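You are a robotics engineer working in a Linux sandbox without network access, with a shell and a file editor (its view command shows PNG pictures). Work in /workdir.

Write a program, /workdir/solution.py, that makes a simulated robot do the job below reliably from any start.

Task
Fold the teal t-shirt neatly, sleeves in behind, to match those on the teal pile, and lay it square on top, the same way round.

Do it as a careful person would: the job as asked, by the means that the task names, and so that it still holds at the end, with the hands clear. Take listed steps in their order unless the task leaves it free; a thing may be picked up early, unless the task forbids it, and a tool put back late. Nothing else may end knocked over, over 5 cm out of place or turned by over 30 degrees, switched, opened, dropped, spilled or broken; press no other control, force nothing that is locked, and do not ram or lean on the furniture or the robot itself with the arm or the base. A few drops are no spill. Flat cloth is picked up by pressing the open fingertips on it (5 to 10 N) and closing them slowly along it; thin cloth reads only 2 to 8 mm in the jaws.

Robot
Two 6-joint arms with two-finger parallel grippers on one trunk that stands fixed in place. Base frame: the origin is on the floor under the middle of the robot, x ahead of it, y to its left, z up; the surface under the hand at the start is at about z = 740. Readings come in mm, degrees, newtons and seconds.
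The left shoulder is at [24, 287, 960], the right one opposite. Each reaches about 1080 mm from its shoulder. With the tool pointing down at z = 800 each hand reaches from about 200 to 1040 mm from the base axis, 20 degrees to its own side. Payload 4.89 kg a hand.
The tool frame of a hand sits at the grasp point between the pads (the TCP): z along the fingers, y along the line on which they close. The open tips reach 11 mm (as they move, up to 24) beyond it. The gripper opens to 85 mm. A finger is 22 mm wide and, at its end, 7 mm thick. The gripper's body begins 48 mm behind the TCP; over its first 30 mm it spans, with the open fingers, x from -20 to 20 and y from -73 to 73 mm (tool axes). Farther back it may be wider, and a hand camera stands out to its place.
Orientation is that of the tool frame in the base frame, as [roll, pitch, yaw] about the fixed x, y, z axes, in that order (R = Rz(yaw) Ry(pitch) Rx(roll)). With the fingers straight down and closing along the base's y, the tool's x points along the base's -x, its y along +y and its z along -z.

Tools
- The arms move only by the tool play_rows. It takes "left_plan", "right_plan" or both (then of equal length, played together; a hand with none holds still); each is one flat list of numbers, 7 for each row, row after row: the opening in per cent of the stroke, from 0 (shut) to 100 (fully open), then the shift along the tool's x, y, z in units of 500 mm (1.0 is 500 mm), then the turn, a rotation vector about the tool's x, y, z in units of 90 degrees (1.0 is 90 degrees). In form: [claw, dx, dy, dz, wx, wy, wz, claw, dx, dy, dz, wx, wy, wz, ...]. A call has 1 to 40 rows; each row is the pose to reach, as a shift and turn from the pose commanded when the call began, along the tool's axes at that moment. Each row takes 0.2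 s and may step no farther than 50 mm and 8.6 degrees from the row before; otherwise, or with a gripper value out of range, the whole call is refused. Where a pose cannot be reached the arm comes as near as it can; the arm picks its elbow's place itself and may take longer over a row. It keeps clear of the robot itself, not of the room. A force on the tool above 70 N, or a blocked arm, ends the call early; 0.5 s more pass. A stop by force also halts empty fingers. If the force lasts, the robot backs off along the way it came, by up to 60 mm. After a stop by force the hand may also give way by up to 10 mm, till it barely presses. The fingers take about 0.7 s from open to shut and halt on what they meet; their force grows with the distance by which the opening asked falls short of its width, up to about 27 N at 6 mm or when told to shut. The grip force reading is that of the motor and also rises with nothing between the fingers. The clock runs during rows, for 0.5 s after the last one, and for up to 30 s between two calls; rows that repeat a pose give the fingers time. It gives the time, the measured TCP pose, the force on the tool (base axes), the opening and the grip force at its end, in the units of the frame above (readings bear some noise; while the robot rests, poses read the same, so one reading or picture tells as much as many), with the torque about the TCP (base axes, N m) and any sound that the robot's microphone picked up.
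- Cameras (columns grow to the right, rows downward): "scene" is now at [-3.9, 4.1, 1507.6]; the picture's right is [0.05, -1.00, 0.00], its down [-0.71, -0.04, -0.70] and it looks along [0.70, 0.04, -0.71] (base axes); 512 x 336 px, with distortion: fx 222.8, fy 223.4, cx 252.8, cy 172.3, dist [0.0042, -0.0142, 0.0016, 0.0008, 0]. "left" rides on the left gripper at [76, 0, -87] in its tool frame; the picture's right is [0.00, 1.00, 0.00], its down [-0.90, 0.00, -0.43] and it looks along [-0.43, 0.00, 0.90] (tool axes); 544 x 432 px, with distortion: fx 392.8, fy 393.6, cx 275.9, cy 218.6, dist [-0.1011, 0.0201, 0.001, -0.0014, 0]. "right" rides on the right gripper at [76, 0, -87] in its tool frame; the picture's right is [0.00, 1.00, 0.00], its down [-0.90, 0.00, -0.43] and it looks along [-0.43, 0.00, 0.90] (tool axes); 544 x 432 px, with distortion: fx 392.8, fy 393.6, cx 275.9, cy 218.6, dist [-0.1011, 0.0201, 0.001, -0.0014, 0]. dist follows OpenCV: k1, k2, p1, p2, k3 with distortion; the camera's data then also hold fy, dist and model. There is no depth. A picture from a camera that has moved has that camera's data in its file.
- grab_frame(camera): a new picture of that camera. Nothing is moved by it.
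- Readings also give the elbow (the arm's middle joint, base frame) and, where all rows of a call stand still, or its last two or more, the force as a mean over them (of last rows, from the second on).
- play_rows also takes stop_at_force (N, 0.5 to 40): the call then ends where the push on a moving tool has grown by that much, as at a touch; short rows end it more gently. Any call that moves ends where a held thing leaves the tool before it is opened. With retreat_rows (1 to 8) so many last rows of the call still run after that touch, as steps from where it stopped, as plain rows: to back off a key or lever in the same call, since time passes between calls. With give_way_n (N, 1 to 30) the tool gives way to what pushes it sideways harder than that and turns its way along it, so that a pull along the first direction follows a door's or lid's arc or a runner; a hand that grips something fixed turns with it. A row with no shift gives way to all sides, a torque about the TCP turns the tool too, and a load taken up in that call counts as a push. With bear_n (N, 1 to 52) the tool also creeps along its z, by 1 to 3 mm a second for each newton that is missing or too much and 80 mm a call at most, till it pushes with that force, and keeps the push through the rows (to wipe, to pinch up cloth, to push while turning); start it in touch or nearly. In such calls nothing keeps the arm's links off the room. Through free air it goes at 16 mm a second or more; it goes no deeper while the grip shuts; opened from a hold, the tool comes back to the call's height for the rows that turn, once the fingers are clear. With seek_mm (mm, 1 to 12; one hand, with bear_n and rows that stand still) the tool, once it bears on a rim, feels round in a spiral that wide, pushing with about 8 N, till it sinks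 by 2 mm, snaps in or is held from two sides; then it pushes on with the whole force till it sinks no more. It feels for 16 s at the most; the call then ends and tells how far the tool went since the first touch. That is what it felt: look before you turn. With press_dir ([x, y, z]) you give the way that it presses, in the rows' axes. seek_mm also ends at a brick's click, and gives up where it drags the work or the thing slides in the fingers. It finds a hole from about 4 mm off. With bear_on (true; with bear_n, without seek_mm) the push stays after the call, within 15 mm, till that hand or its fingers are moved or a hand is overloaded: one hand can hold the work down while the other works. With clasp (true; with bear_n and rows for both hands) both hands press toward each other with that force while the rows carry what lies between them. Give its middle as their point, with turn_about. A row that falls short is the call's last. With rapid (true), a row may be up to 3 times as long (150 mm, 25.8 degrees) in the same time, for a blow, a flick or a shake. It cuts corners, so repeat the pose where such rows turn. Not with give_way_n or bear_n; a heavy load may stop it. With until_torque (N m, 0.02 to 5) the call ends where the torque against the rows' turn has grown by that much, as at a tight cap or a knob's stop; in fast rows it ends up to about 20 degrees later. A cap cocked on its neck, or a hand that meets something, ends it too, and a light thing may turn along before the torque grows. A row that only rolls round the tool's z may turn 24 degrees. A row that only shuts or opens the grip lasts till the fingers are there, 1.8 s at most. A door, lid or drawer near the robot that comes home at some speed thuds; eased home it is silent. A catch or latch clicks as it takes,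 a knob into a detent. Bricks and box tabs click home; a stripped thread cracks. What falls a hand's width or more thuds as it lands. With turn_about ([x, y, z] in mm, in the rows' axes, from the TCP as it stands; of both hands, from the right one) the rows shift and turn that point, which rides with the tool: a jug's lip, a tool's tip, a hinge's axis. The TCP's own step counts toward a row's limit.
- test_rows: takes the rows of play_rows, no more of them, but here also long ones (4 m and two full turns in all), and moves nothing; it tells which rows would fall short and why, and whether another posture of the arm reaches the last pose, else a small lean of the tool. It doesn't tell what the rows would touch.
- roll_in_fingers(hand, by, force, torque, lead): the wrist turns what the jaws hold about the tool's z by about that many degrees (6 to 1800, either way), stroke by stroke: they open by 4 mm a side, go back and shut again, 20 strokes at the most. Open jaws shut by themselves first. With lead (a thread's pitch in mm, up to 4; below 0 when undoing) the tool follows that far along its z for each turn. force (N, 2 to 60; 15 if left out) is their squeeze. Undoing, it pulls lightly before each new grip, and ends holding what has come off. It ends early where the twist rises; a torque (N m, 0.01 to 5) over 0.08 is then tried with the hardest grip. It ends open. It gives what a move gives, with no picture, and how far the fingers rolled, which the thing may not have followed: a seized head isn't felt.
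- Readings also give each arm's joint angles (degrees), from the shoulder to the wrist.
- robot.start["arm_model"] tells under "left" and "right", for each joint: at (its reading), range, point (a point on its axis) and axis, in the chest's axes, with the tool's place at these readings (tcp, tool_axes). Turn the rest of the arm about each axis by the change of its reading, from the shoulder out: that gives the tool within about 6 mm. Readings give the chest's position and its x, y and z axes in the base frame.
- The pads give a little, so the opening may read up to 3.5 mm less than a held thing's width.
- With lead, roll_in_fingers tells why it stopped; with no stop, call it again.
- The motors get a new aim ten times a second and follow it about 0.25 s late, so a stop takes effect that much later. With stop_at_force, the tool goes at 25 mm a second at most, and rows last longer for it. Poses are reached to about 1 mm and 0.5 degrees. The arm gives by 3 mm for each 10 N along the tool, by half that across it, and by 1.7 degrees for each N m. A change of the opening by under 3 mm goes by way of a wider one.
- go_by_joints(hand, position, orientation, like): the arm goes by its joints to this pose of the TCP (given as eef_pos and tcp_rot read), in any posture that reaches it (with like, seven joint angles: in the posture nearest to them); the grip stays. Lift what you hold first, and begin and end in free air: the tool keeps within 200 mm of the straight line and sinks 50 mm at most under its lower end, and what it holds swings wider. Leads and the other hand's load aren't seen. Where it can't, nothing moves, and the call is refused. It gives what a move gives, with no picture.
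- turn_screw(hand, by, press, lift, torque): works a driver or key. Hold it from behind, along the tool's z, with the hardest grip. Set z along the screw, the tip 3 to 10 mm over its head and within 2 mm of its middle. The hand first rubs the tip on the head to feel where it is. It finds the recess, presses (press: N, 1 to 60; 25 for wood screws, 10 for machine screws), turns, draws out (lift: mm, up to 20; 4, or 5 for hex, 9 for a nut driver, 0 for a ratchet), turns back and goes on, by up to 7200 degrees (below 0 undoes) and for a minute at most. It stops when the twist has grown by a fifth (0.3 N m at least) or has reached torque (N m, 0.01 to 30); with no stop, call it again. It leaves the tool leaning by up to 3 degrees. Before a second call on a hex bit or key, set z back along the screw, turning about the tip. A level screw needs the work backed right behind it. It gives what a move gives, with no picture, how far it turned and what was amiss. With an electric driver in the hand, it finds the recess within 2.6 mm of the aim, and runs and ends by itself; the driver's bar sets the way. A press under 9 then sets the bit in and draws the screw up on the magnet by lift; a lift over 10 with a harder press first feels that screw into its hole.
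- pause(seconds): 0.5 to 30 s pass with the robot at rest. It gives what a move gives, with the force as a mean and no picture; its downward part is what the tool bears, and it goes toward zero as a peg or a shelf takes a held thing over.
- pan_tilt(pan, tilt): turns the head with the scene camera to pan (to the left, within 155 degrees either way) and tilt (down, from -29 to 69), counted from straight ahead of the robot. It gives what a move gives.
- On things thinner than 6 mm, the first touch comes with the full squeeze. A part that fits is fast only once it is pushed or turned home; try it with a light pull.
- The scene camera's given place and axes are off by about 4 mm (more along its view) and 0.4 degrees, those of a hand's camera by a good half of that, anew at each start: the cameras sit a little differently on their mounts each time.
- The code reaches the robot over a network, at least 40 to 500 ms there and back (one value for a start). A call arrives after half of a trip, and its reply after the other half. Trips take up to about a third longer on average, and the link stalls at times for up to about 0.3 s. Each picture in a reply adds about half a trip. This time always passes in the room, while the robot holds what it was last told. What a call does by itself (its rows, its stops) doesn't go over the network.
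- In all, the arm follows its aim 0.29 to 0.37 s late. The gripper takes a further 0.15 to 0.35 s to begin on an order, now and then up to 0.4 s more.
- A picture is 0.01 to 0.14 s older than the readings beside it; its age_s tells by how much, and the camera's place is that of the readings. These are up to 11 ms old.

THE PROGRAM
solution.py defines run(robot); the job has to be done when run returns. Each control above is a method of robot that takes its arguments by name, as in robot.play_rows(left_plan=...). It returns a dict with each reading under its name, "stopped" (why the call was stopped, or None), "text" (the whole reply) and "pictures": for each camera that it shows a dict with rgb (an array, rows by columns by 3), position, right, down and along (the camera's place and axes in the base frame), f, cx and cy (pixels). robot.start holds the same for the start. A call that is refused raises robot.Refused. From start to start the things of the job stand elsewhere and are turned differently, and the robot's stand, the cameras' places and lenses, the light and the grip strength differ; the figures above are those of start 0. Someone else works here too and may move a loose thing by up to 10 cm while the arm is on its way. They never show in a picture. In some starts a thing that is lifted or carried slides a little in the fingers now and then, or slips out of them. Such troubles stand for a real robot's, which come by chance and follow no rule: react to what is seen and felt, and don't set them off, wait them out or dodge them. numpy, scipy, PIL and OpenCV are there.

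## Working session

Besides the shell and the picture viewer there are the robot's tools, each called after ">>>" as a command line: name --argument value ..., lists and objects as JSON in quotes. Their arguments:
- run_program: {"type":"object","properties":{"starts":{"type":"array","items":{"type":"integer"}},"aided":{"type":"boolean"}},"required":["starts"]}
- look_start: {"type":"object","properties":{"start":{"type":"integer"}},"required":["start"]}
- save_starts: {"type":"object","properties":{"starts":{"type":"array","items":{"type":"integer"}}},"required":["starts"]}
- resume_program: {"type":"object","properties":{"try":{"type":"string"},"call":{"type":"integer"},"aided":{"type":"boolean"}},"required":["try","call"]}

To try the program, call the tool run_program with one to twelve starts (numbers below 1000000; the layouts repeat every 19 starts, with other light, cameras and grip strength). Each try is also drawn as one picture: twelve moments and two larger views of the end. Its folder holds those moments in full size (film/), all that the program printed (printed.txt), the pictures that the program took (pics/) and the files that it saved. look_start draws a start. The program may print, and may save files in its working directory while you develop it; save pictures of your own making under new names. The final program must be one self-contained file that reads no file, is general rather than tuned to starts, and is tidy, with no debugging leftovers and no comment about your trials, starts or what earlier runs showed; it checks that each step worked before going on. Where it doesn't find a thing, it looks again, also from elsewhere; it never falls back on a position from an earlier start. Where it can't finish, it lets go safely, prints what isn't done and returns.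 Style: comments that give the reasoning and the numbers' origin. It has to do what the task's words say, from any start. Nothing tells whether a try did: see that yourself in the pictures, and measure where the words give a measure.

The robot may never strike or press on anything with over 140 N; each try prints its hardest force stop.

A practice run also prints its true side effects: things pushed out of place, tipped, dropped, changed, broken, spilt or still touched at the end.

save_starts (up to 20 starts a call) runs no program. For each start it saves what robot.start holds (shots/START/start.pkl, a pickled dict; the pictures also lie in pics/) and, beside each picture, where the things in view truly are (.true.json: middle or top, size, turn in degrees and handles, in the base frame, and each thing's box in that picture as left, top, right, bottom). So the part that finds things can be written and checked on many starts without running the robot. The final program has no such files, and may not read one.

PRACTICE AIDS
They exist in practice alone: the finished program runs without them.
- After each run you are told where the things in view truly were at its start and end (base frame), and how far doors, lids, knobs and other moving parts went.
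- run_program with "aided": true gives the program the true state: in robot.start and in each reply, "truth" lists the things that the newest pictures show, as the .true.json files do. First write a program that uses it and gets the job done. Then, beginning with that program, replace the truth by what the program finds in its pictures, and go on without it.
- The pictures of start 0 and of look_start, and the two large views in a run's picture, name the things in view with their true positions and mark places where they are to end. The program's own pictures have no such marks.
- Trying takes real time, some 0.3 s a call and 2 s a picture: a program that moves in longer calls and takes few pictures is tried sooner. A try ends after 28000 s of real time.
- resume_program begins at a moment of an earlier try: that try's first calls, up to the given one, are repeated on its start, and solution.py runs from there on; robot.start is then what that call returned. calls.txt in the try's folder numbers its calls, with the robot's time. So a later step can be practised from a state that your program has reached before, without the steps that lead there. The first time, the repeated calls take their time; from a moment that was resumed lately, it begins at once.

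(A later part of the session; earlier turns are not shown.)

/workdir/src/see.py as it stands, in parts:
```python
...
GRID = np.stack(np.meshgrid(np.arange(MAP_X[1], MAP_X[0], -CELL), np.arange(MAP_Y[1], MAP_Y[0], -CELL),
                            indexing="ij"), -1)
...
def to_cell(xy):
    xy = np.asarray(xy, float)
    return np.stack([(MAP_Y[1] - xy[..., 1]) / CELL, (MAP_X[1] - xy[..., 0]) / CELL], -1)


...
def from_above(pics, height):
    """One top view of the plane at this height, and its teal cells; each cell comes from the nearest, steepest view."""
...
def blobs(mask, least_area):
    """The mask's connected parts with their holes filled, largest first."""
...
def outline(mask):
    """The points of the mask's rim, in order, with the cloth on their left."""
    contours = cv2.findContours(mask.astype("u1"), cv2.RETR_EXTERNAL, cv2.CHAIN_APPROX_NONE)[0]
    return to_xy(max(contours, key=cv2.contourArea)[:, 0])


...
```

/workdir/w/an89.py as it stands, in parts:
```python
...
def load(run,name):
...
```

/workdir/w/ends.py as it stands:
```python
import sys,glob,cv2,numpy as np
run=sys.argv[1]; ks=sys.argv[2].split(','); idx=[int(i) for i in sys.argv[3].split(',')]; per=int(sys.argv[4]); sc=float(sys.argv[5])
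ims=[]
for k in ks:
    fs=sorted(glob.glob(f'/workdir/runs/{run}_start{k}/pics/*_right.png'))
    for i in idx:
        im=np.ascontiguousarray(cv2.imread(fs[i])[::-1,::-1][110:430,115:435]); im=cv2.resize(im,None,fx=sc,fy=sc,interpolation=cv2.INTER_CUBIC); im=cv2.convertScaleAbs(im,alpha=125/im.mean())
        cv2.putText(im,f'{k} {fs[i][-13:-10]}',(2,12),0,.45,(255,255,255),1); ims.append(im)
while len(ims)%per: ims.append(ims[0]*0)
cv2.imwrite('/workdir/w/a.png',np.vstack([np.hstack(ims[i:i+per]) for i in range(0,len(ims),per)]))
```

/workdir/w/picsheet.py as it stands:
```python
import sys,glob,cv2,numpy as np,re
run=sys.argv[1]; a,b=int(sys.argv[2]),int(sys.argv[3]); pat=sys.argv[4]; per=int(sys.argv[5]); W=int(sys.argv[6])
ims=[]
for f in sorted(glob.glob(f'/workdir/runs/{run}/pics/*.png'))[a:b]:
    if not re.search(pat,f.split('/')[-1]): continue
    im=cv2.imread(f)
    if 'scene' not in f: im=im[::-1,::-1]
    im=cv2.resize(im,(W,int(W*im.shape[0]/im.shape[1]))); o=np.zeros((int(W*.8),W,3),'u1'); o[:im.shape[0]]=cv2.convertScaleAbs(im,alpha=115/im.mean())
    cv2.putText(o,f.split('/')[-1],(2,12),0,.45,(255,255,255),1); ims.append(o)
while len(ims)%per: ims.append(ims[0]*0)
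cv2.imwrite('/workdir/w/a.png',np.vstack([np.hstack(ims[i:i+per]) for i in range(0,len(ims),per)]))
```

>>> run_program --starts '[103,104,105,106,107,108,109,110,111,112,113,114]'

```text
start 103: the program ran to its end; ended at 255 s after 99 calls; force stops 0; side effects: tee pile was pushed out of place; picture: runs/018_start103/film.png
truly, at the start (base frame, mm): teal t-shirt middle [774.0, -16.0, 761.0], its own corners (two of the hem, then the upper outer ends) [[646.0, -148.0, 742.0], [683.0, -196.0, 742.0], [859.0, -23.0, 786.0], [715.0, -63.0, 767.0]], the middle of its top edge [776.0, 159.0, 767.0], 24% lying open
truly, at the end (base frame, mm): teal t-shirt middle [846.0, -492.0, 791.0], its own corners (two of the hem, then the upper outer ends) [[1024.0, -414.0, 781.0], [945.0, -510.0, 781.0], [883.0, -473.0, 780.0], [912.0, -509.0, 780.0]], the middle of its top edge [1023.0, -493.0, 780.0], 30% lying open

start 104: the program ran to its end; ended at 251 s after 103 calls; force stops 0; side effects: tee pile was pushed out of place; picture: runs/018_start104/film.png
truly, at the start (base frame, mm): teal t-shirt middle [776.0, -53.0, 761.0], its own corners (two of the hem, then the upper outer ends) [[658.0, -195.0, 742.0], [698.0, -240.0, 742.0], [861.0, -54.0, 786.0], [721.0, -105.0, 767.0]], the middle of its top edge [765.0, 120.0, 767.0], 24% lying open; folded teal t-shirt middle [841.0, -479.0, 769.0], turned -89.0 degrees; folded teal t-shirt middle [859.0, -487.0, 749.0], turned -92.0 degrees
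truly, at the end (base frame, mm): teal t-shirt middle [792.0, -458.0, 798.0], its own corners (two of the hem, then the upper outer ends) [[835.0, -361.0, 784.0], [772.0, -397.0, 799.0], [861.0, -443.0, 798.0], [883.0, -442.0, 791.0]], the middle of its top edge [1014.0, -451.0, 781.0], 30% lying open

start 105: the program ran to its end; ended at 580 s after 187 calls; force stops 0; side effects: none; picture: runs/018_start105/film.png
truly, at the start (base frame, mm): teal t-shirt middle [813.0, -34.0, 761.0], its own corners (two of the hem, then the upper outer ends) [[747.0, -206.0, 742.0], [800.0, -235.0, 742.0], [894.0, -7.0, 786.0], [778.0, -100.0, 767.0]], the middle of its top edge [746.0, 127.0, 767.0], 24% lying open; folded teal t-shirt middle [836.0, -480.0, 769.0], turned -87.0 degrees; folded teal t-shirt middle [852.0, -484.0, 749.0], turned -90.0 degrees
truly, at the end (base frame, mm): teal t-shirt middle [822.0, -479.0, 793.0], its own corners (two of the hem, then the upper outer ends) [[926.0, -450.0, 782.0], [967.0, -575.0, 784.0], [836.0, -447.0, 780.0], [915.0, -450.0, 786.0]], the middle of its top edge [1008.0, -488.0, 783.0], 29% lying open

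start 106: the program ran to its end; ended at 233 s after 95 calls; force stops 0; side effects: tee pile was pushed out of place; picture: runs/018_start106/film.png
truly, at the start (base frame, mm): teal t-shirt middle [785.0, -76.0, 761.0], its own corners (two of the hem, then the upper outer ends) [[677.0, -226.0, 742.0], [721.0, -268.0, 742.0], [870.0, -71.0, 786.0], [734.0, -132.0, 767.0]], the middle of its top edge [761.0, 97.0, 767.0], 24% lying open; folded teal t-shirt middle [870.0, -526.0, 769.0], turned -91.0 degrees; folded teal t-shirt middle [887.0, -536.0, 749.0], turned -94.0 degrees
truly, at the end (base frame, mm): teal t-shirt middle [859.0, -541.0, 789.0], its own corners (two of the hem, then the upper outer ends) [[1000.0, -470.0, 781.0], [935.0, -624.0, 799.0], [926.0, -534.0, 780.0], [874.0, -518.0, 780.0]], the middle of its top edge [1063.0, -511.0, 782.0], 32% lying open

start 107: the program ran to its end; ended at 443 s after 166 calls; force stops 2, the hardest at 70 N; side effects: tee pile was pushed out of place; tee pile was pushed out of place; picture: runs/018_start107/film.png
truly, at the start (base frame, mm): teal t-shirt middle [859.0, -134.0, 761.0], its own corners (two of the hem, then the upper outer ends) [[750.0, -283.0, 742.0], [793.0, -325.0, 742.0], [945.0, -130.0, 786.0], [808.0, -189.0, 767.0]], the middle of its top edge [838.0, 39.0, 767.0], 24% lying open; folded teal t-shirt middle [868.0, -576.0, 769.0], turned -91.0 degrees
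truly, at the end (base frame, mm): teal t-shirt middle [852.0, -511.0, 791.0], its own corners (two of the hem, then the upper outer ends) [[1007.0, -457.0, 781.0], [963.0, -553.0, 780.0], [890.0, -490.0, 788.0], [904.0, -473.0, 780.0]], the middle of its top edge [1033.0, -504.0, 781.0], 30% lying open
Starting over: a move was stopped: stopped in row 8 (left hand): the force on the tool passed its limit at 70 N (the readings are from after the stop); the.
Not done: a move was stopped: stopped in row 25 (right hand): the force on the tool passed its limit at 70 N (the readings are from after the stop); t.

start 108: the program ran to its end; ended at 249 s after 94 calls; force stops 0; side effects: none; picture: runs/018_start108/film.png
truly, at the start (base frame, mm): teal t-shirt middle [859.0, -30.0, 761.0], its own corners (two of the hem, then the upper outer ends) [[743.0, -174.0, 742.0], [784.0, -218.0, 742.0], [945.0, -30.0, 786.0], [805.0, -83.0, 767.0]], the middle of its top edge [846.0, 143.0, 767.0], 24% lying open
truly, at the end (base frame, mm): teal t-shirt middle [887.0, -484.0, 792.0], its own corners (two of the hem, then the upper outer ends) [[1028.0, -454.0, 781.0], [1030.0, -566.0, 781.0], [949.0, -461.0, 780.0], [933.0, -464.0, 787.0]], the middle of its top edge [1073.0, -462.0, 781.0], 29% lying open

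start 109: the program ran to its end; ended at 260 s after 94 calls; force stops 0; side effects: tee pile was pushed out of place; picture: runs/018_start109/film.png
truly, at the start (base frame, mm): teal t-shirt middle [802.0, -149.0, 761.0], its own corners (two of the hem, then the upper outer ends) [[719.0, -314.0, 742.0], [768.0, -348.0, 742.0], [886.0, -131.0, 786.0], [760.0, -212.0, 767.0]], the middle of its top edge [752.0, 18.0, 767.0], 24% lying open
truly, at the end (base frame, mm): teal t-shirt middle [812.0, -580.0, 796.0], its own corners (two of the hem, then the upper outer ends) [[814.0, -469.0, 781.0], [964.0, -621.0, 782.0], [890.0, -554.0, 780.0], [873.0, -524.0, 790.0]], the middle of its top edge [1005.0, -524.0, 781.0], 30% lying open

start 110: the program ran to its end; ended at 360 s after 125 calls; force stops 0; side effects: tee pile was pushed out of place; picture: runs/018_start110/film.png
truly, at the start (base frame, mm): teal t-shirt middle [806.0, -31.0, 761.0], its own corners (two of the hem, then the upper outer ends) [[724.0, -196.0, 742.0], [774.0, -230.0, 742.0], [890.0, -12.0, 786.0], [765.0, -94.0, 767.0]], the middle of its top edge [755.0, 135.0, 767.0], 24% lying open; folded teal t-shirt middle [864.0, -470.0, 769.0], turned -93.0 degrees; folded teal t-shirt middle [881.0, -482.0, 749.0], turned -95.0 degrees
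truly, at the end (base frame, mm): teal t-shirt middle [861.0, -468.0, 791.0], its own corners (two of the hem, then the upper outer ends) [[1024.0, -386.0, 781.0], [942.0, -481.0, 787.0], [948.0, -468.0, 780.0], [883.0, -499.0, 798.0]], the middle of its top edge [1036.0, -442.0, 781.0], 31% lying open

start 111: the program ran to its end; ended at 252 s after 93 calls; force stops 0; side effects: tee pile was pushed out of place; picture: runs/018_start111/film.png
truly, at the start (base frame, mm): teal t-shirt middle [767.0, -61.0, 761.0], its own corners (two of the hem, then the upper outer ends) [[673.0, -219.0, 742.0], [720.0, -257.0, 742.0], [852.0, -48.0, 786.0], [721.0, -121.0, 767.0]], the middle of its top edge [729.0, 109.0, 767.0], 24% lying open; folded teal t-shirt middle [795.0, -537.0, 769.0], turned -90.0 degrees; folded teal t-shirt middle [813.0, -545.0, 749.0], turned -92.0 degrees
truly, at the end (base frame, mm): teal t-shirt middle [784.0, -541.0, 792.0], its own corners (two of the hem, then the upper outer ends) [[896.0, -496.0, 780.0], [879.0, -639.0, 785.0], [849.0, -551.0, 780.0], [861.0, -541.0, 798.0]], the middle of its top edge [988.0, -527.0, 777.0], 31% lying open

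start 112: the program ran to its end; ended at 247 s after 96 calls; force stops 0; side effects: tee pile was pushed out of place; picture: runs/018_start112/film.png
truly, at the start (base frame, mm): teal t-shirt middle [869.0, -128.0, 761.0], its own corners (two of the hem, then the upper outer ends) [[741.0, -260.0, 742.0], [778.0, -308.0, 742.0], [954.0, -135.0, 786.0], [810.0, -175.0, 767.0]], the middle of its top edge [871.0, 47.0, 767.0], 24% lying open; folded teal t-shirt middle [799.0, -585.0, 769.0], turned -88.0 degrees; folded teal t-shirt middle [817.0, -590.0, 749.0], turned -91.0 degrees
truly, at the end (base frame, mm): teal t-shirt middle [797.0, -583.0, 791.0], its own corners (two of the hem, then the upper outer ends) [[933.0, -536.0, 781.0], [934.0, -619.0, 781.0], [871.0, -553.0, 780.0], [841.0, -587.0, 783.0]], the middle of its top edge [983.0, -554.0, 781.0], 30% lying open

start 113: the program ran to its end; ended at 694 s after 243 calls; force stops 0; side effects: none; picture: runs/018_start113/film.png
truly, at the start (base frame, mm): teal t-shirt middle [863.0, -32.0, 761.0], its own corners (two of the hem, then the upper outer ends) [[751.0, -179.0, 742.0], [794.0, -222.0, 742.0], [949.0, -29.0, 786.0], [811.0, -86.0, 767.0]], the middle of its top edge [845.0, 141.0, 767.0], 24% lying open; folded teal t-shirt middle [831.0, -481.0, 769.0], turned -88.0 degrees; folded teal t-shirt middle [849.0, -487.0, 749.0], turned -91.0 degrees
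truly, at the end (base frame, mm): teal t-shirt middle [820.0, -475.0, 794.0], its own corners (two of the hem, then the upper outer ends) [[894.0, -472.0, 794.0], [961.0, -546.0, 786.0], [830.0, -465.0, 780.0], [911.0, -461.0, 789.0]], the middle of its top edge [1011.0, -494.0, 781.0], 30% lying open
Starting over: the right hand gets no hold of the cloth.

start 114: the program ran to its end; ended at 666 s after 222 calls; force stops 0; side effects: none; picture: runs/018_start114/film.png
truly, at the start (base frame, mm): teal t-shirt middle [858.0, -53.0, 761.0], its own corners (two of the hem, then the upper outer ends) [[750.0, -203.0, 742.0], [793.0, -244.0, 742.0], [943.0, -48.0, 786.0], [806.0, -109.0, 767.0]], the middle of its top edge [834.0, 120.0, 767.0], 24% lying open; folded teal t-shirt middle [861.0, -474.0, 769.0], turned -93.0 degrees; folded teal t-shirt middle [878.0, -487.0, 749.0], turned -96.0 degrees
truly, at the end (base frame, mm): teal t-shirt middle [812.0, 67.0, 747.0], its own corners (two of the hem, then the upper outer ends) [[1021.0, 391.0, 744.0], [614.0, 403.0, 742.0], [788.0, -59.0, 741.0], [1023.0, -116.0, 754.0]], the middle of its top edge [780.0, -191.0, 742.0], 77% lying open
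Not done: the shirt does not open out.
```

```bash
cd /workdir && python3 w/ends.py 018 103,104,105,106,107,108,109,110,111,112,113,114 -1 4 1.2
```

```text
(no output)
```

View /workdir/w/a.png

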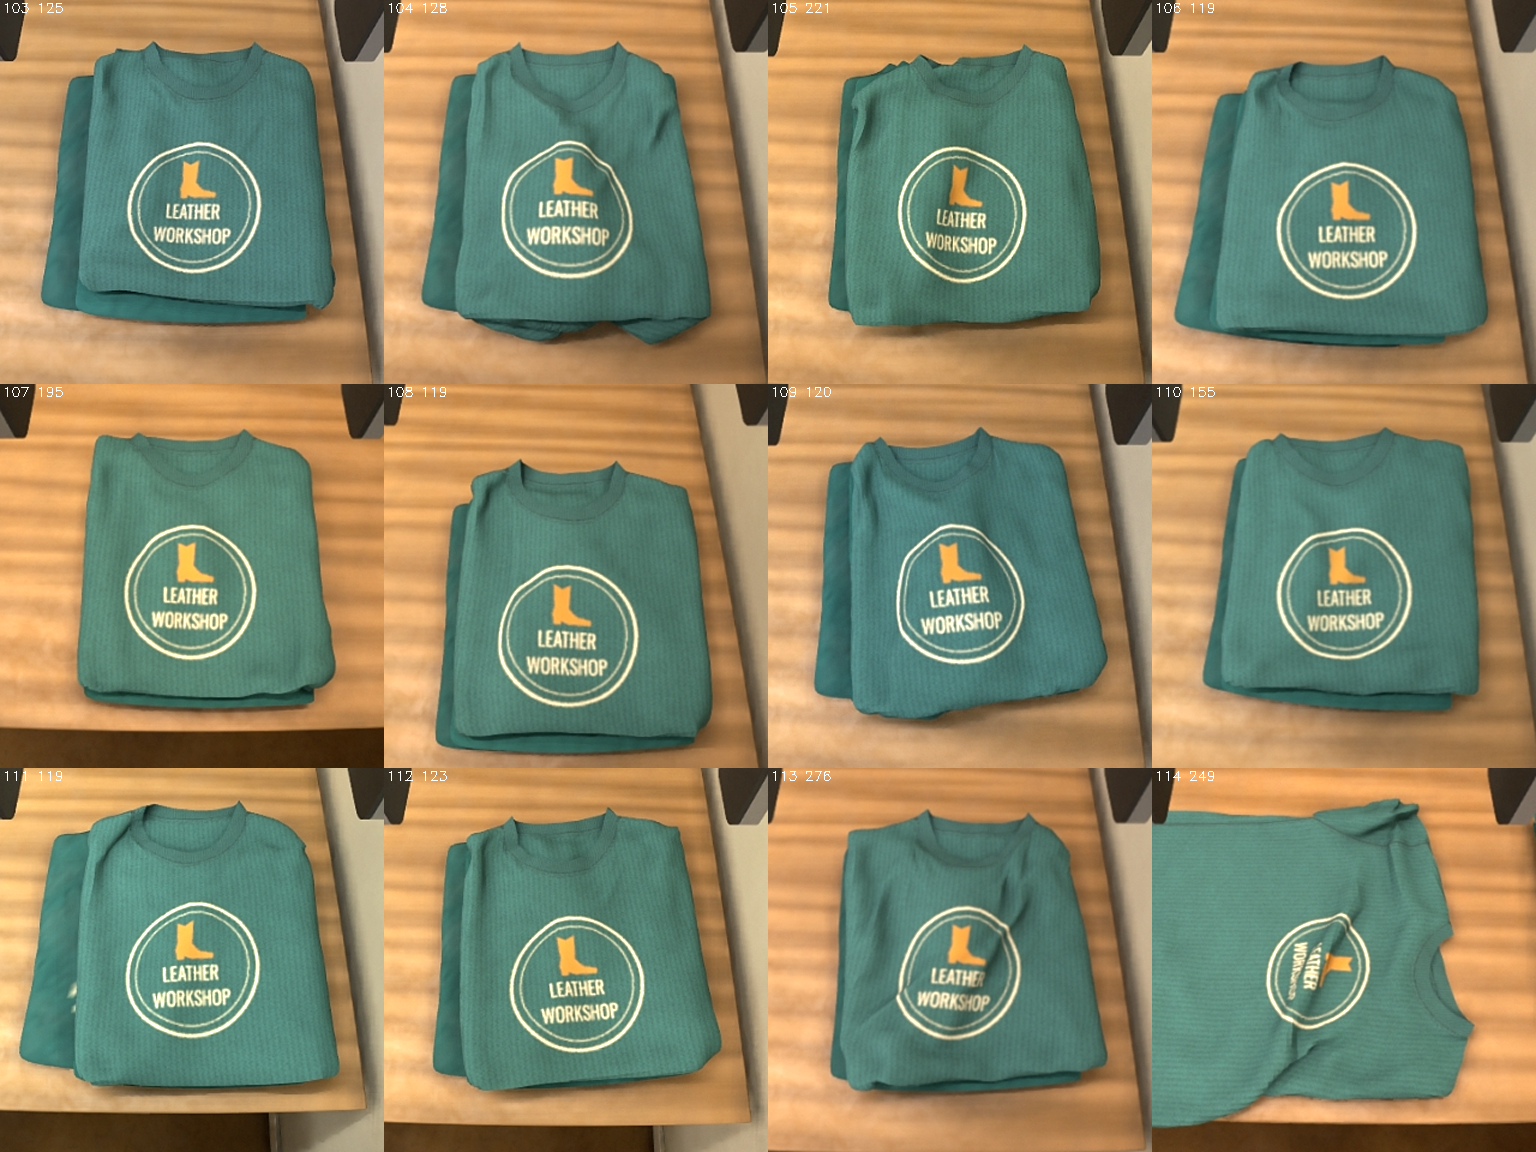

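```bash
cd /workdir && python3 w/picsheet.py 018_start114 3 400 scene 8 200; ls runs/018_start114/pics/*scene.png | wc -l
```

```text
42
```

View /workdir/w/a.png

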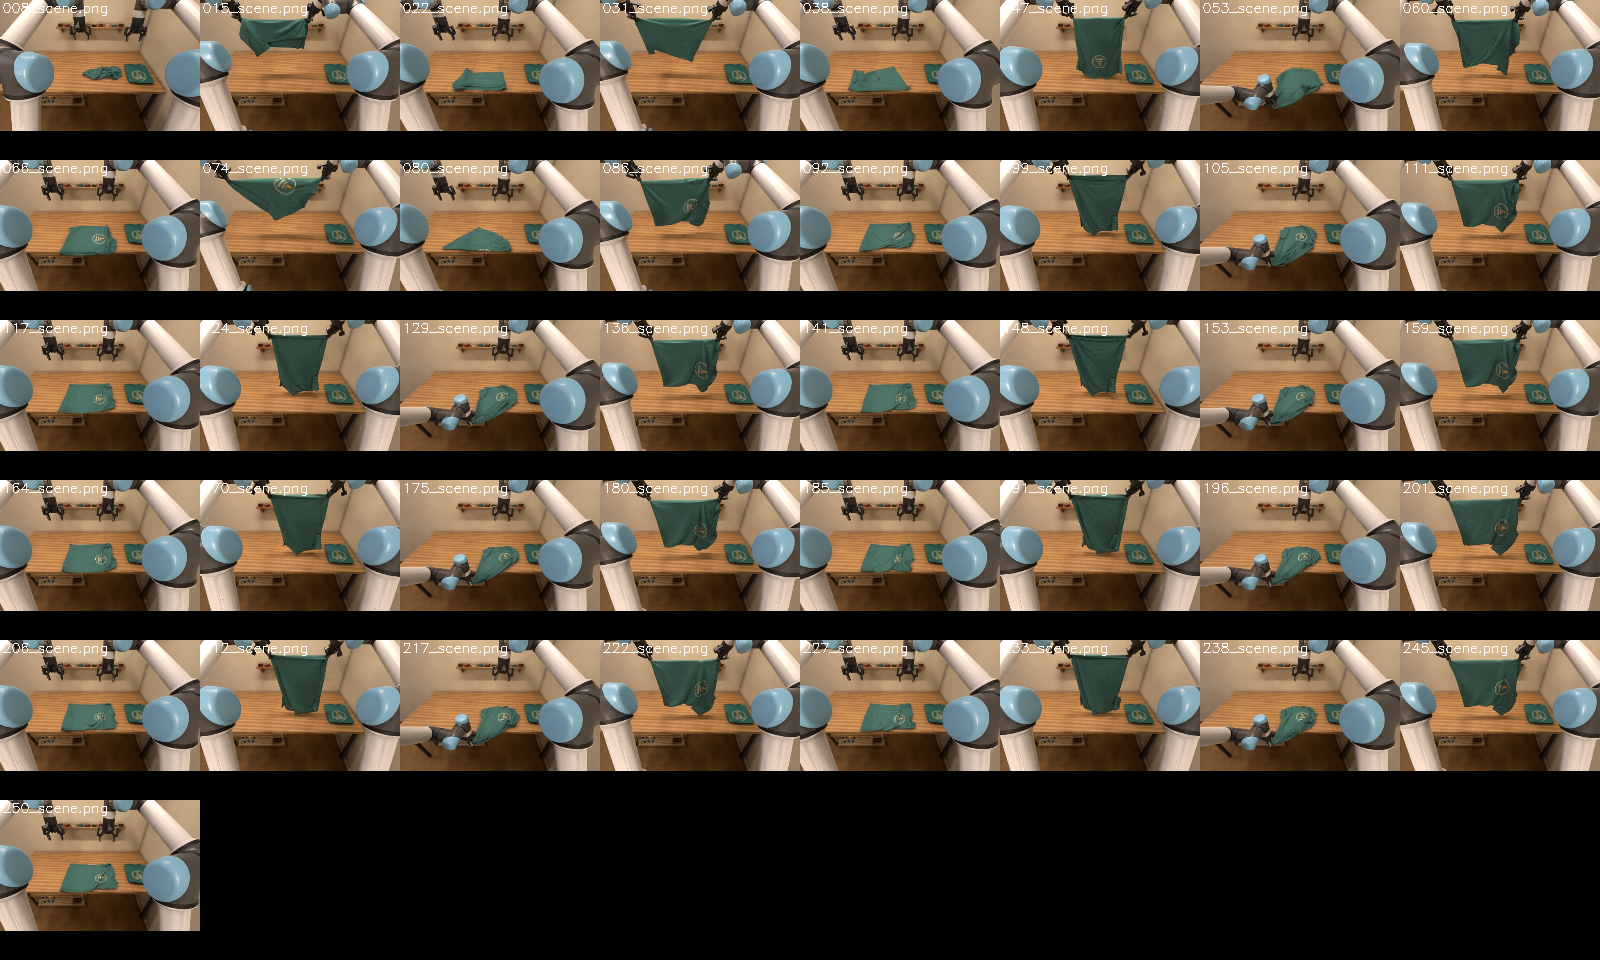

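```bash
cd /workdir && cat > w/shoulders.py <<'EOF'
import sys; sys.path.insert(0,'/workdir/w')
from an89 import *
import os
run=sys.argv[1]; ks=sys.argv[2].split(','); per=int(sys.argv[3]); mx=int(sys.argv[4]) if len(sys.argv)>4 else 9
ims=[]
for k in ks:
    R=f'{run}_start{k}'; cnt=0
    for f in sorted(glob.glob(f'/workdir/runs/{R}/pics/*_right.png')):
        n=int(f[-13:-10])
        if n==0 or not os.path.exists(f'/workdir/runs/{R}/pics/{n+1:03d}_scene.png') or os.path.exists(f'/workdir/runs/{R}/pics/{n-1:03d}_left.png'): continue
        cnt+=1
        if cnt>mx: break
        pic=load(R,f'{n:03d}_right'); sc=load(R,f'{n+1:03d}_scene'); sc['free'][:]=1
        v,c=S.from_above([pic,sc],748)
        u,vv=S.GRID[...,0],S.GRID[...,1]
        c&=(u>570)&(vv>-330)
        b=S.blobs(c,25000)
        v=np.ascontiguousarray(v[:,:,::-1]); v=cv2.convertScaleAbs(v,alpha=1.5)
        for x in (585,925): cv2.line(v,tuple(S.to_cell([x,500]).astype(int).tolist()),tuple(S.to_cell([x,-750]).astype(int).tolist()),(90,90,90),1)
        for y in (0,228): cv2.line(v,tuple(S.to_cell([450,y]).astype(int).tolist()),tuple(S.to_cell([1150,y]).astype(int).tolist()),(90,90,90),1)
        if b:
            rim=S.outline(b[0]); rim=rim[rim[:,0]>rim[:,0].max()-110]
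            sh=rim[np.argmax(rim@[0.7,1]-1e3*(rim[:,1]>233))]-[22,20]
            cv2.circle(v,tuple(S.to_cell(sh).astype(int).tolist()),4,(0,0,255),1)
        a=S.to_cell([1050,380]).astype(int); b=S.to_cell([480,-380]).astype(int)
        v=v[a[1]:b[1],a[0]:b[0]].copy()
        cv2.putText(v,f'{k} {n}',(2,12),0,.45,(255,255,255),1); ims.append(v)
while len(ims)%per: ims.append(ims[0]*0)
cv2.imwrite('/workdir/w/a.png',np.vstack([np.hstack(ims[i:i+per]) for i in range(0,len(ims),per)]))
EOF
python3 w/shoulders.py 017 84,85,86,87,88,89,90,91,92,93,94,95 5 2; cp w/a.png w/b.png; python3 w/shoulders.py 018 103,104,105,106,107,108,109,110,111,112,113,114 5 4
```

```text
(no output)
```

View /workdir/w/a.png

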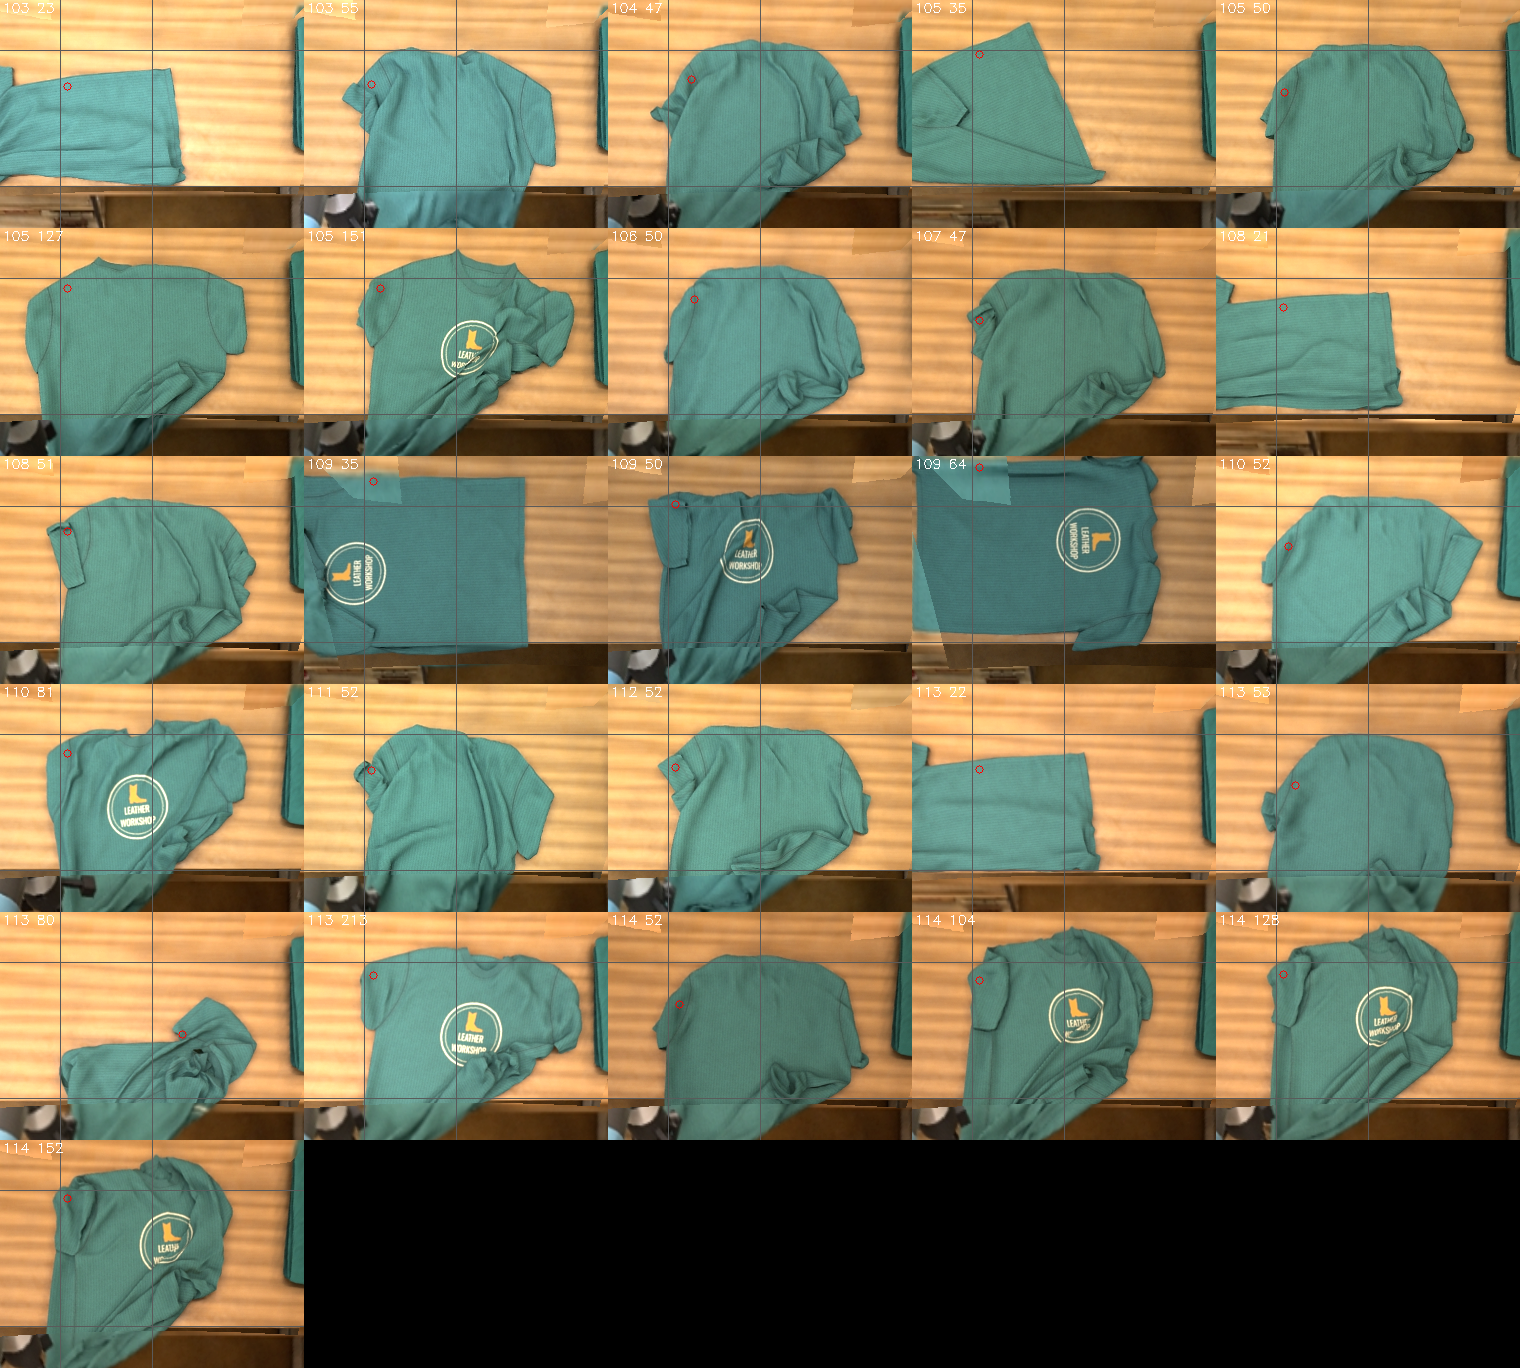

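View /workdir/w/b.png

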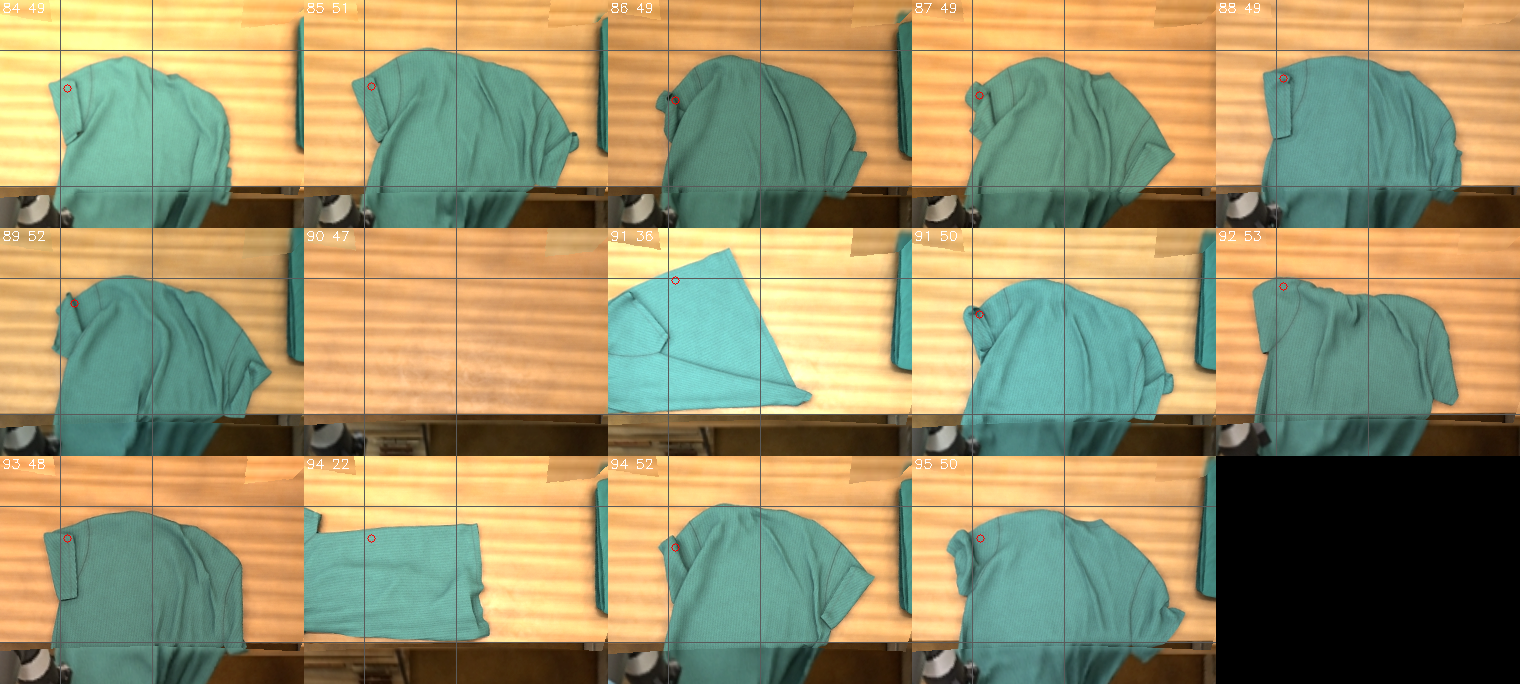

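```bash
cd /workdir && cat > w/scenes.py <<'EOF'
import sys,glob,cv2,numpy as np
run=sys.argv[1]; ks=sys.argv[2].split(','); a,b=int(sys.argv[3]),int(sys.argv[4]); per=int(sys.argv[5]); sc=float(sys.argv[6])
ims=[]
for k in ks:
    for f in sorted(glob.glob(f'/workdir/runs/{run}_start{k}/pics/*_scene.png'))[a:b]:
        im=cv2.imread(f)[20:260,130:400]; im=cv2.resize(im,None,fx=sc,fy=sc,interpolation=cv2.INTER_AREA); im=cv2.convertScaleAbs(im,alpha=125/im.mean())
        cv2.putText(im,f'{k} {f[-13:-10]}',(2,12),0,.45,(255,255,255),1); ims.append(im)
    while len(ims)%per: ims.append(ims[0]*0)
cv2.imwrite('/workdir/w/a.png',np.vstack([np.hstack(ims[i:i+per]) for i in range(0,len(ims),per)]))
EOF
python3 w/scenes.py 018 105,107,110 6 40 9 0.68; cp w/a.png w/b.png; python3 w/scenes.py 018 113 6 60 9 0.68
```

```text
(no output)
```

View /workdir/w/b.png

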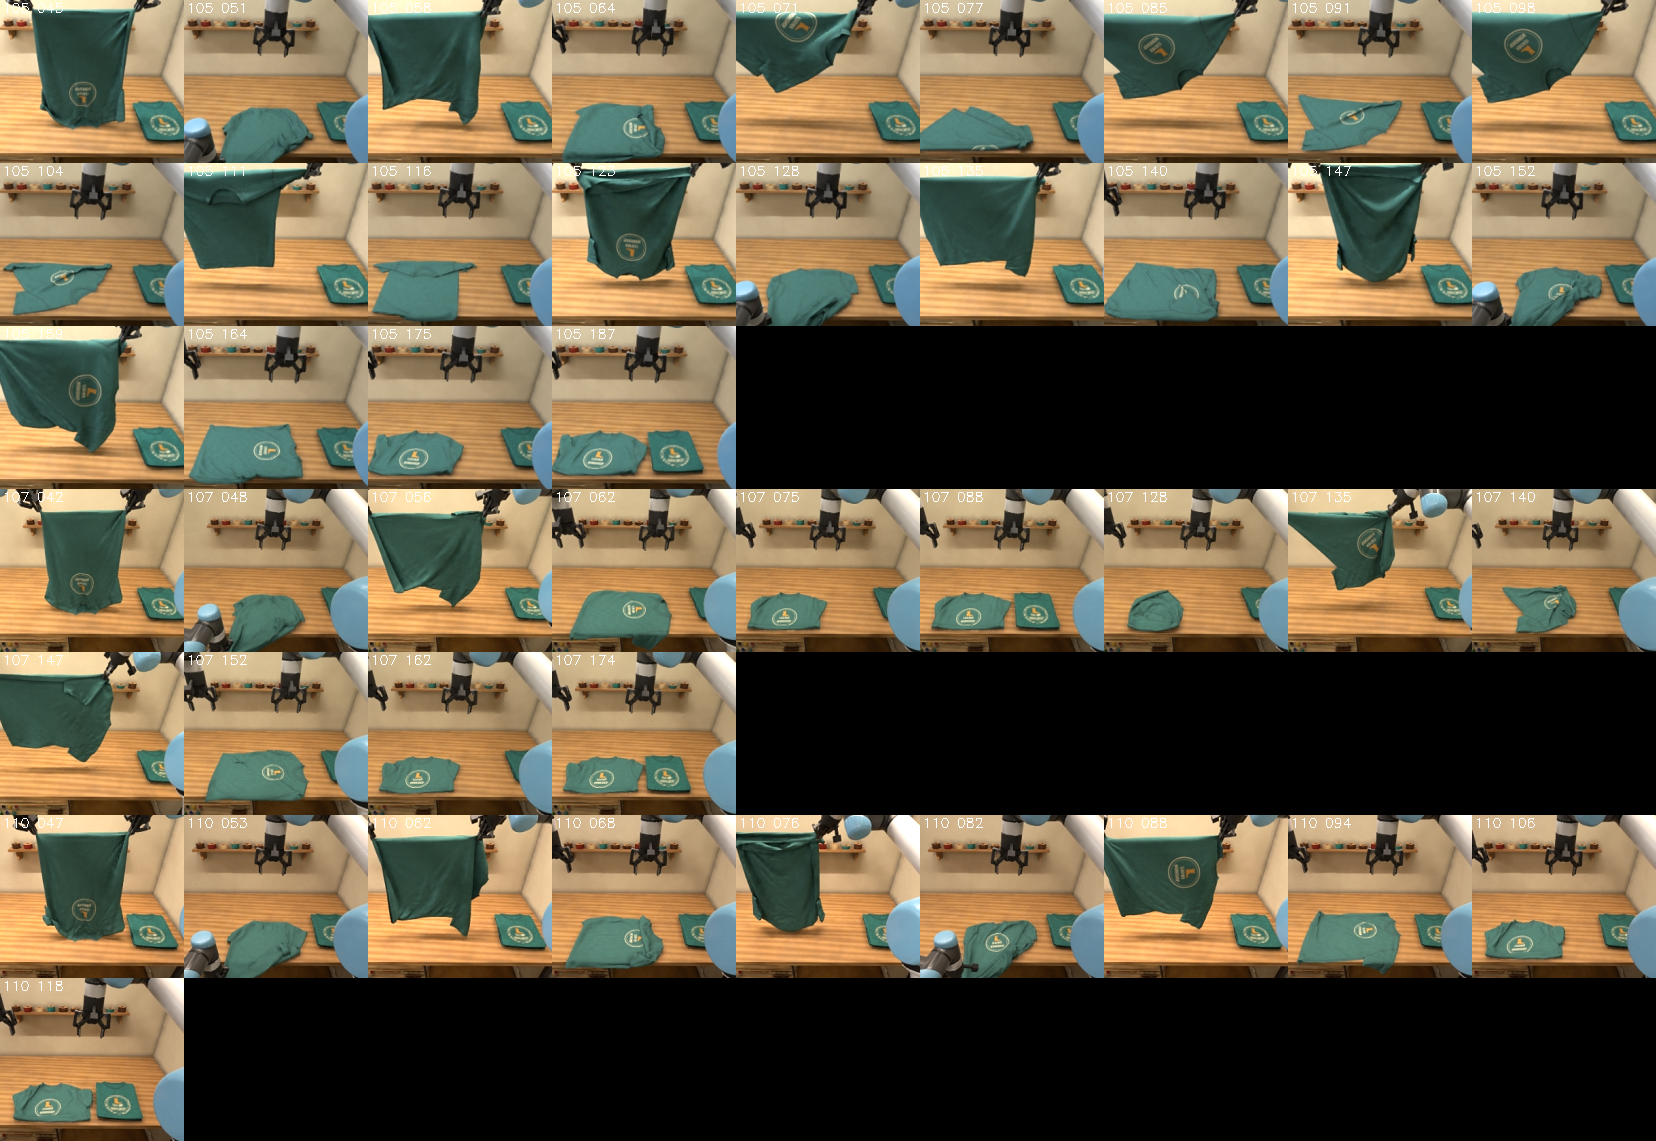

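View /workdir/w/a.png

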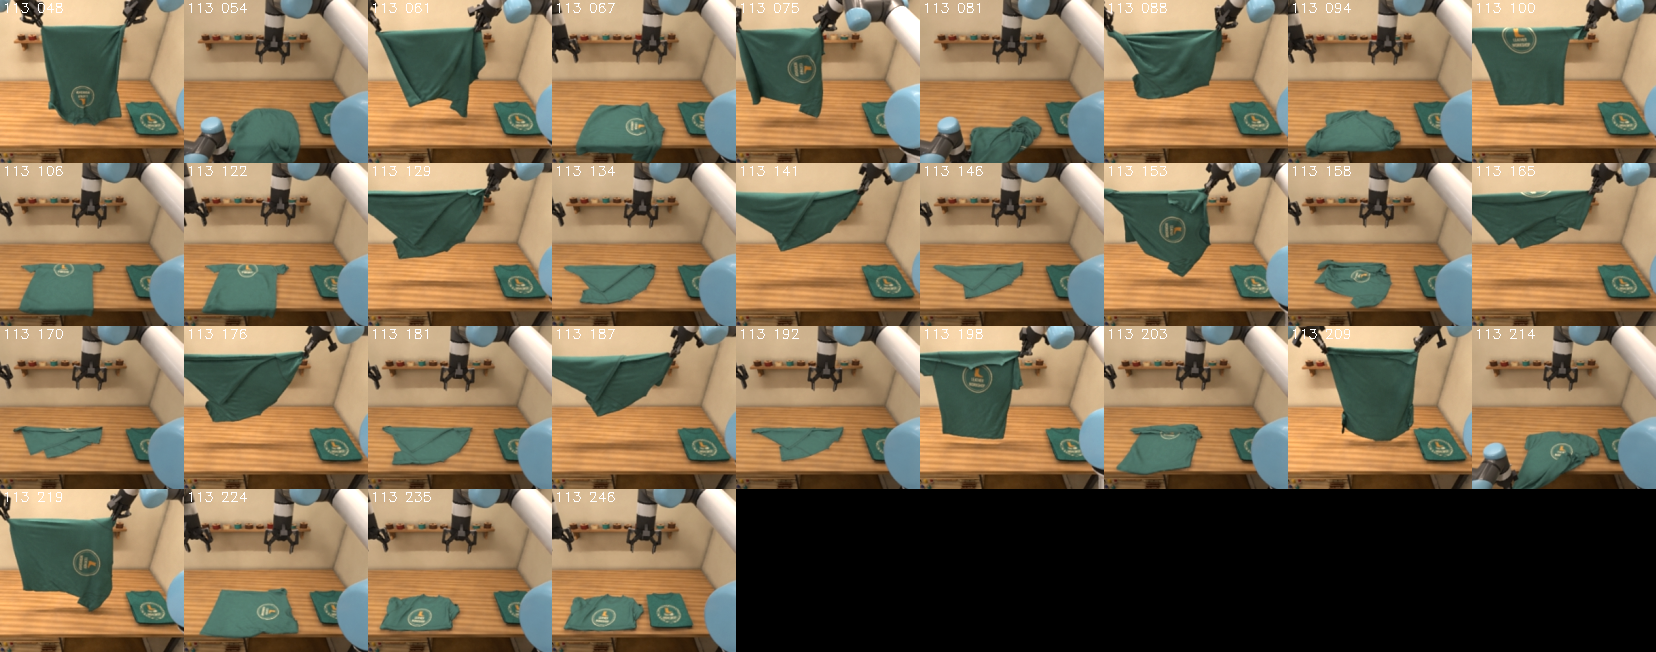

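```bash
cd /workdir && ls runs/018_start107/pics/*.png | sed 's/.*\///' | tr '\n' ' '; echo; sed -n 62,112p runs/018_start107/calls.txt | tr '\n' ';'; ls runs/018_start107/film; grep -h "hang " runs/016_start*/log.txt | awk '{print $5,$6}' | awk '$1>530' | sort -n | tr '\n' ';'; python3 w/picsheet.py 018_start107 24 48 'right|left' 4 380
```

```text
000_left.png 000_right.png 000_scene.png 003_right.png 006_left.png 007_right.png 008_scene.png 015_scene.png 019_left.png 020_right.png 022_scene.png 029_scene.png 033_left.png 034_right.png 035_scene.png 042_scene.png 047_right.png 048_scene.png 056_scene.png 060_left.png 061_right.png 062_scene.png 073_left.png 074_right.png 075_scene.png 077_right.png 084_right.png 086_left.png 087_right.png 088_scene.png 098_right.png 114_left.png 115_right.png 117_right.png 123_right.png 126_left.png 127_right.png 128_scene.png 135_scene.png 138_left.png 139_right.png 140_scene.png 147_scene.png 150_left.png 151_right.png 152_scene.png 160_left.png 161_right.png 162_scene.png 164_right.png 170_right.png 172_left.png 173_right.png 174_scene.png 184_right.png 193_right.png 195_right.png 
62 161.7 s play_rows;63 163.3 s play_rows;64 166.5 s play_rows;65 166.7 s grab_frame;66 168.6 s play_rows;67 168.7 s grab_frame;68 168.9 s grab_frame;69 169.1 s grab_frame;70 173.3 s play_rows;71 177.9 s play_rows;72 180.2 s play_rows;73 184.4 s play_rows;74 188.4 s play_rows;75 194.1 s play_rows;76 195.1 s play_rows;77 195.2 s grab_frame;78 199.4 s play_rows;79 204.0 s play_rows;80 206.3 s play_rows;81 209.7 s play_rows;82 211.9 s play_rows;83 216.5 s play_rows;84 218.8 s play_rows;85 221.1 s play_rows;86 225.9 s play_rows;87 231.7 s play_rows;88 236.7 s play_rows;89 238.6 s play_rows;90 238.7 s grab_frame;91 238.9 s grab_frame;92 241.2 s play_rows;93 241.3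 s grab_frame;94 245.8 s play_rows;95 251.8 s play_rows;96 254.3 s play_rows;97 257.7 s play_rows;98 257.9 s grab_frame;99 261.4 s play_rows;100 261.6 s grab_frame;101 261.7 s grab_frame;102 261.9 s grab_frame;103 266.4 s play_rows;104 271.0 s play_rows;105 272.4 s play_rows;106 278.3 s play_rows;107 283.5 s play_rows;108 283.6 s grab_frame;109 289.1 s play_rows;110 294.1 s play_rows;111 294.3 s grab_frame;112 294.4 s grab_frame;00_0s.png
01_28s.png
02_50s.png
03_77s.png
04_104s.png
05_146s.png
06_169s.png
07_246s.png
08_284s.png
09_352s.png
10_396s.png
11_443s.png
576.0 616.0;580.0 560.0;588.0 592.0;588.0 640.0;592.0 532.0;596.0 604.0;596.0 612.0;600.0 580.0;604.0 416.0;624.0 536.0;624.0 560.0;624.0 620.0;624.0 620.0;628.0 616.0;644.0 392.0;644.0 400.0;644.0 420.0;644.0 440.0;644.0 440.0;644.0 440.0;644.0 448.0;644.0 448.0;648.0 432.0;648.0 440.0;648.0 440.0;
```

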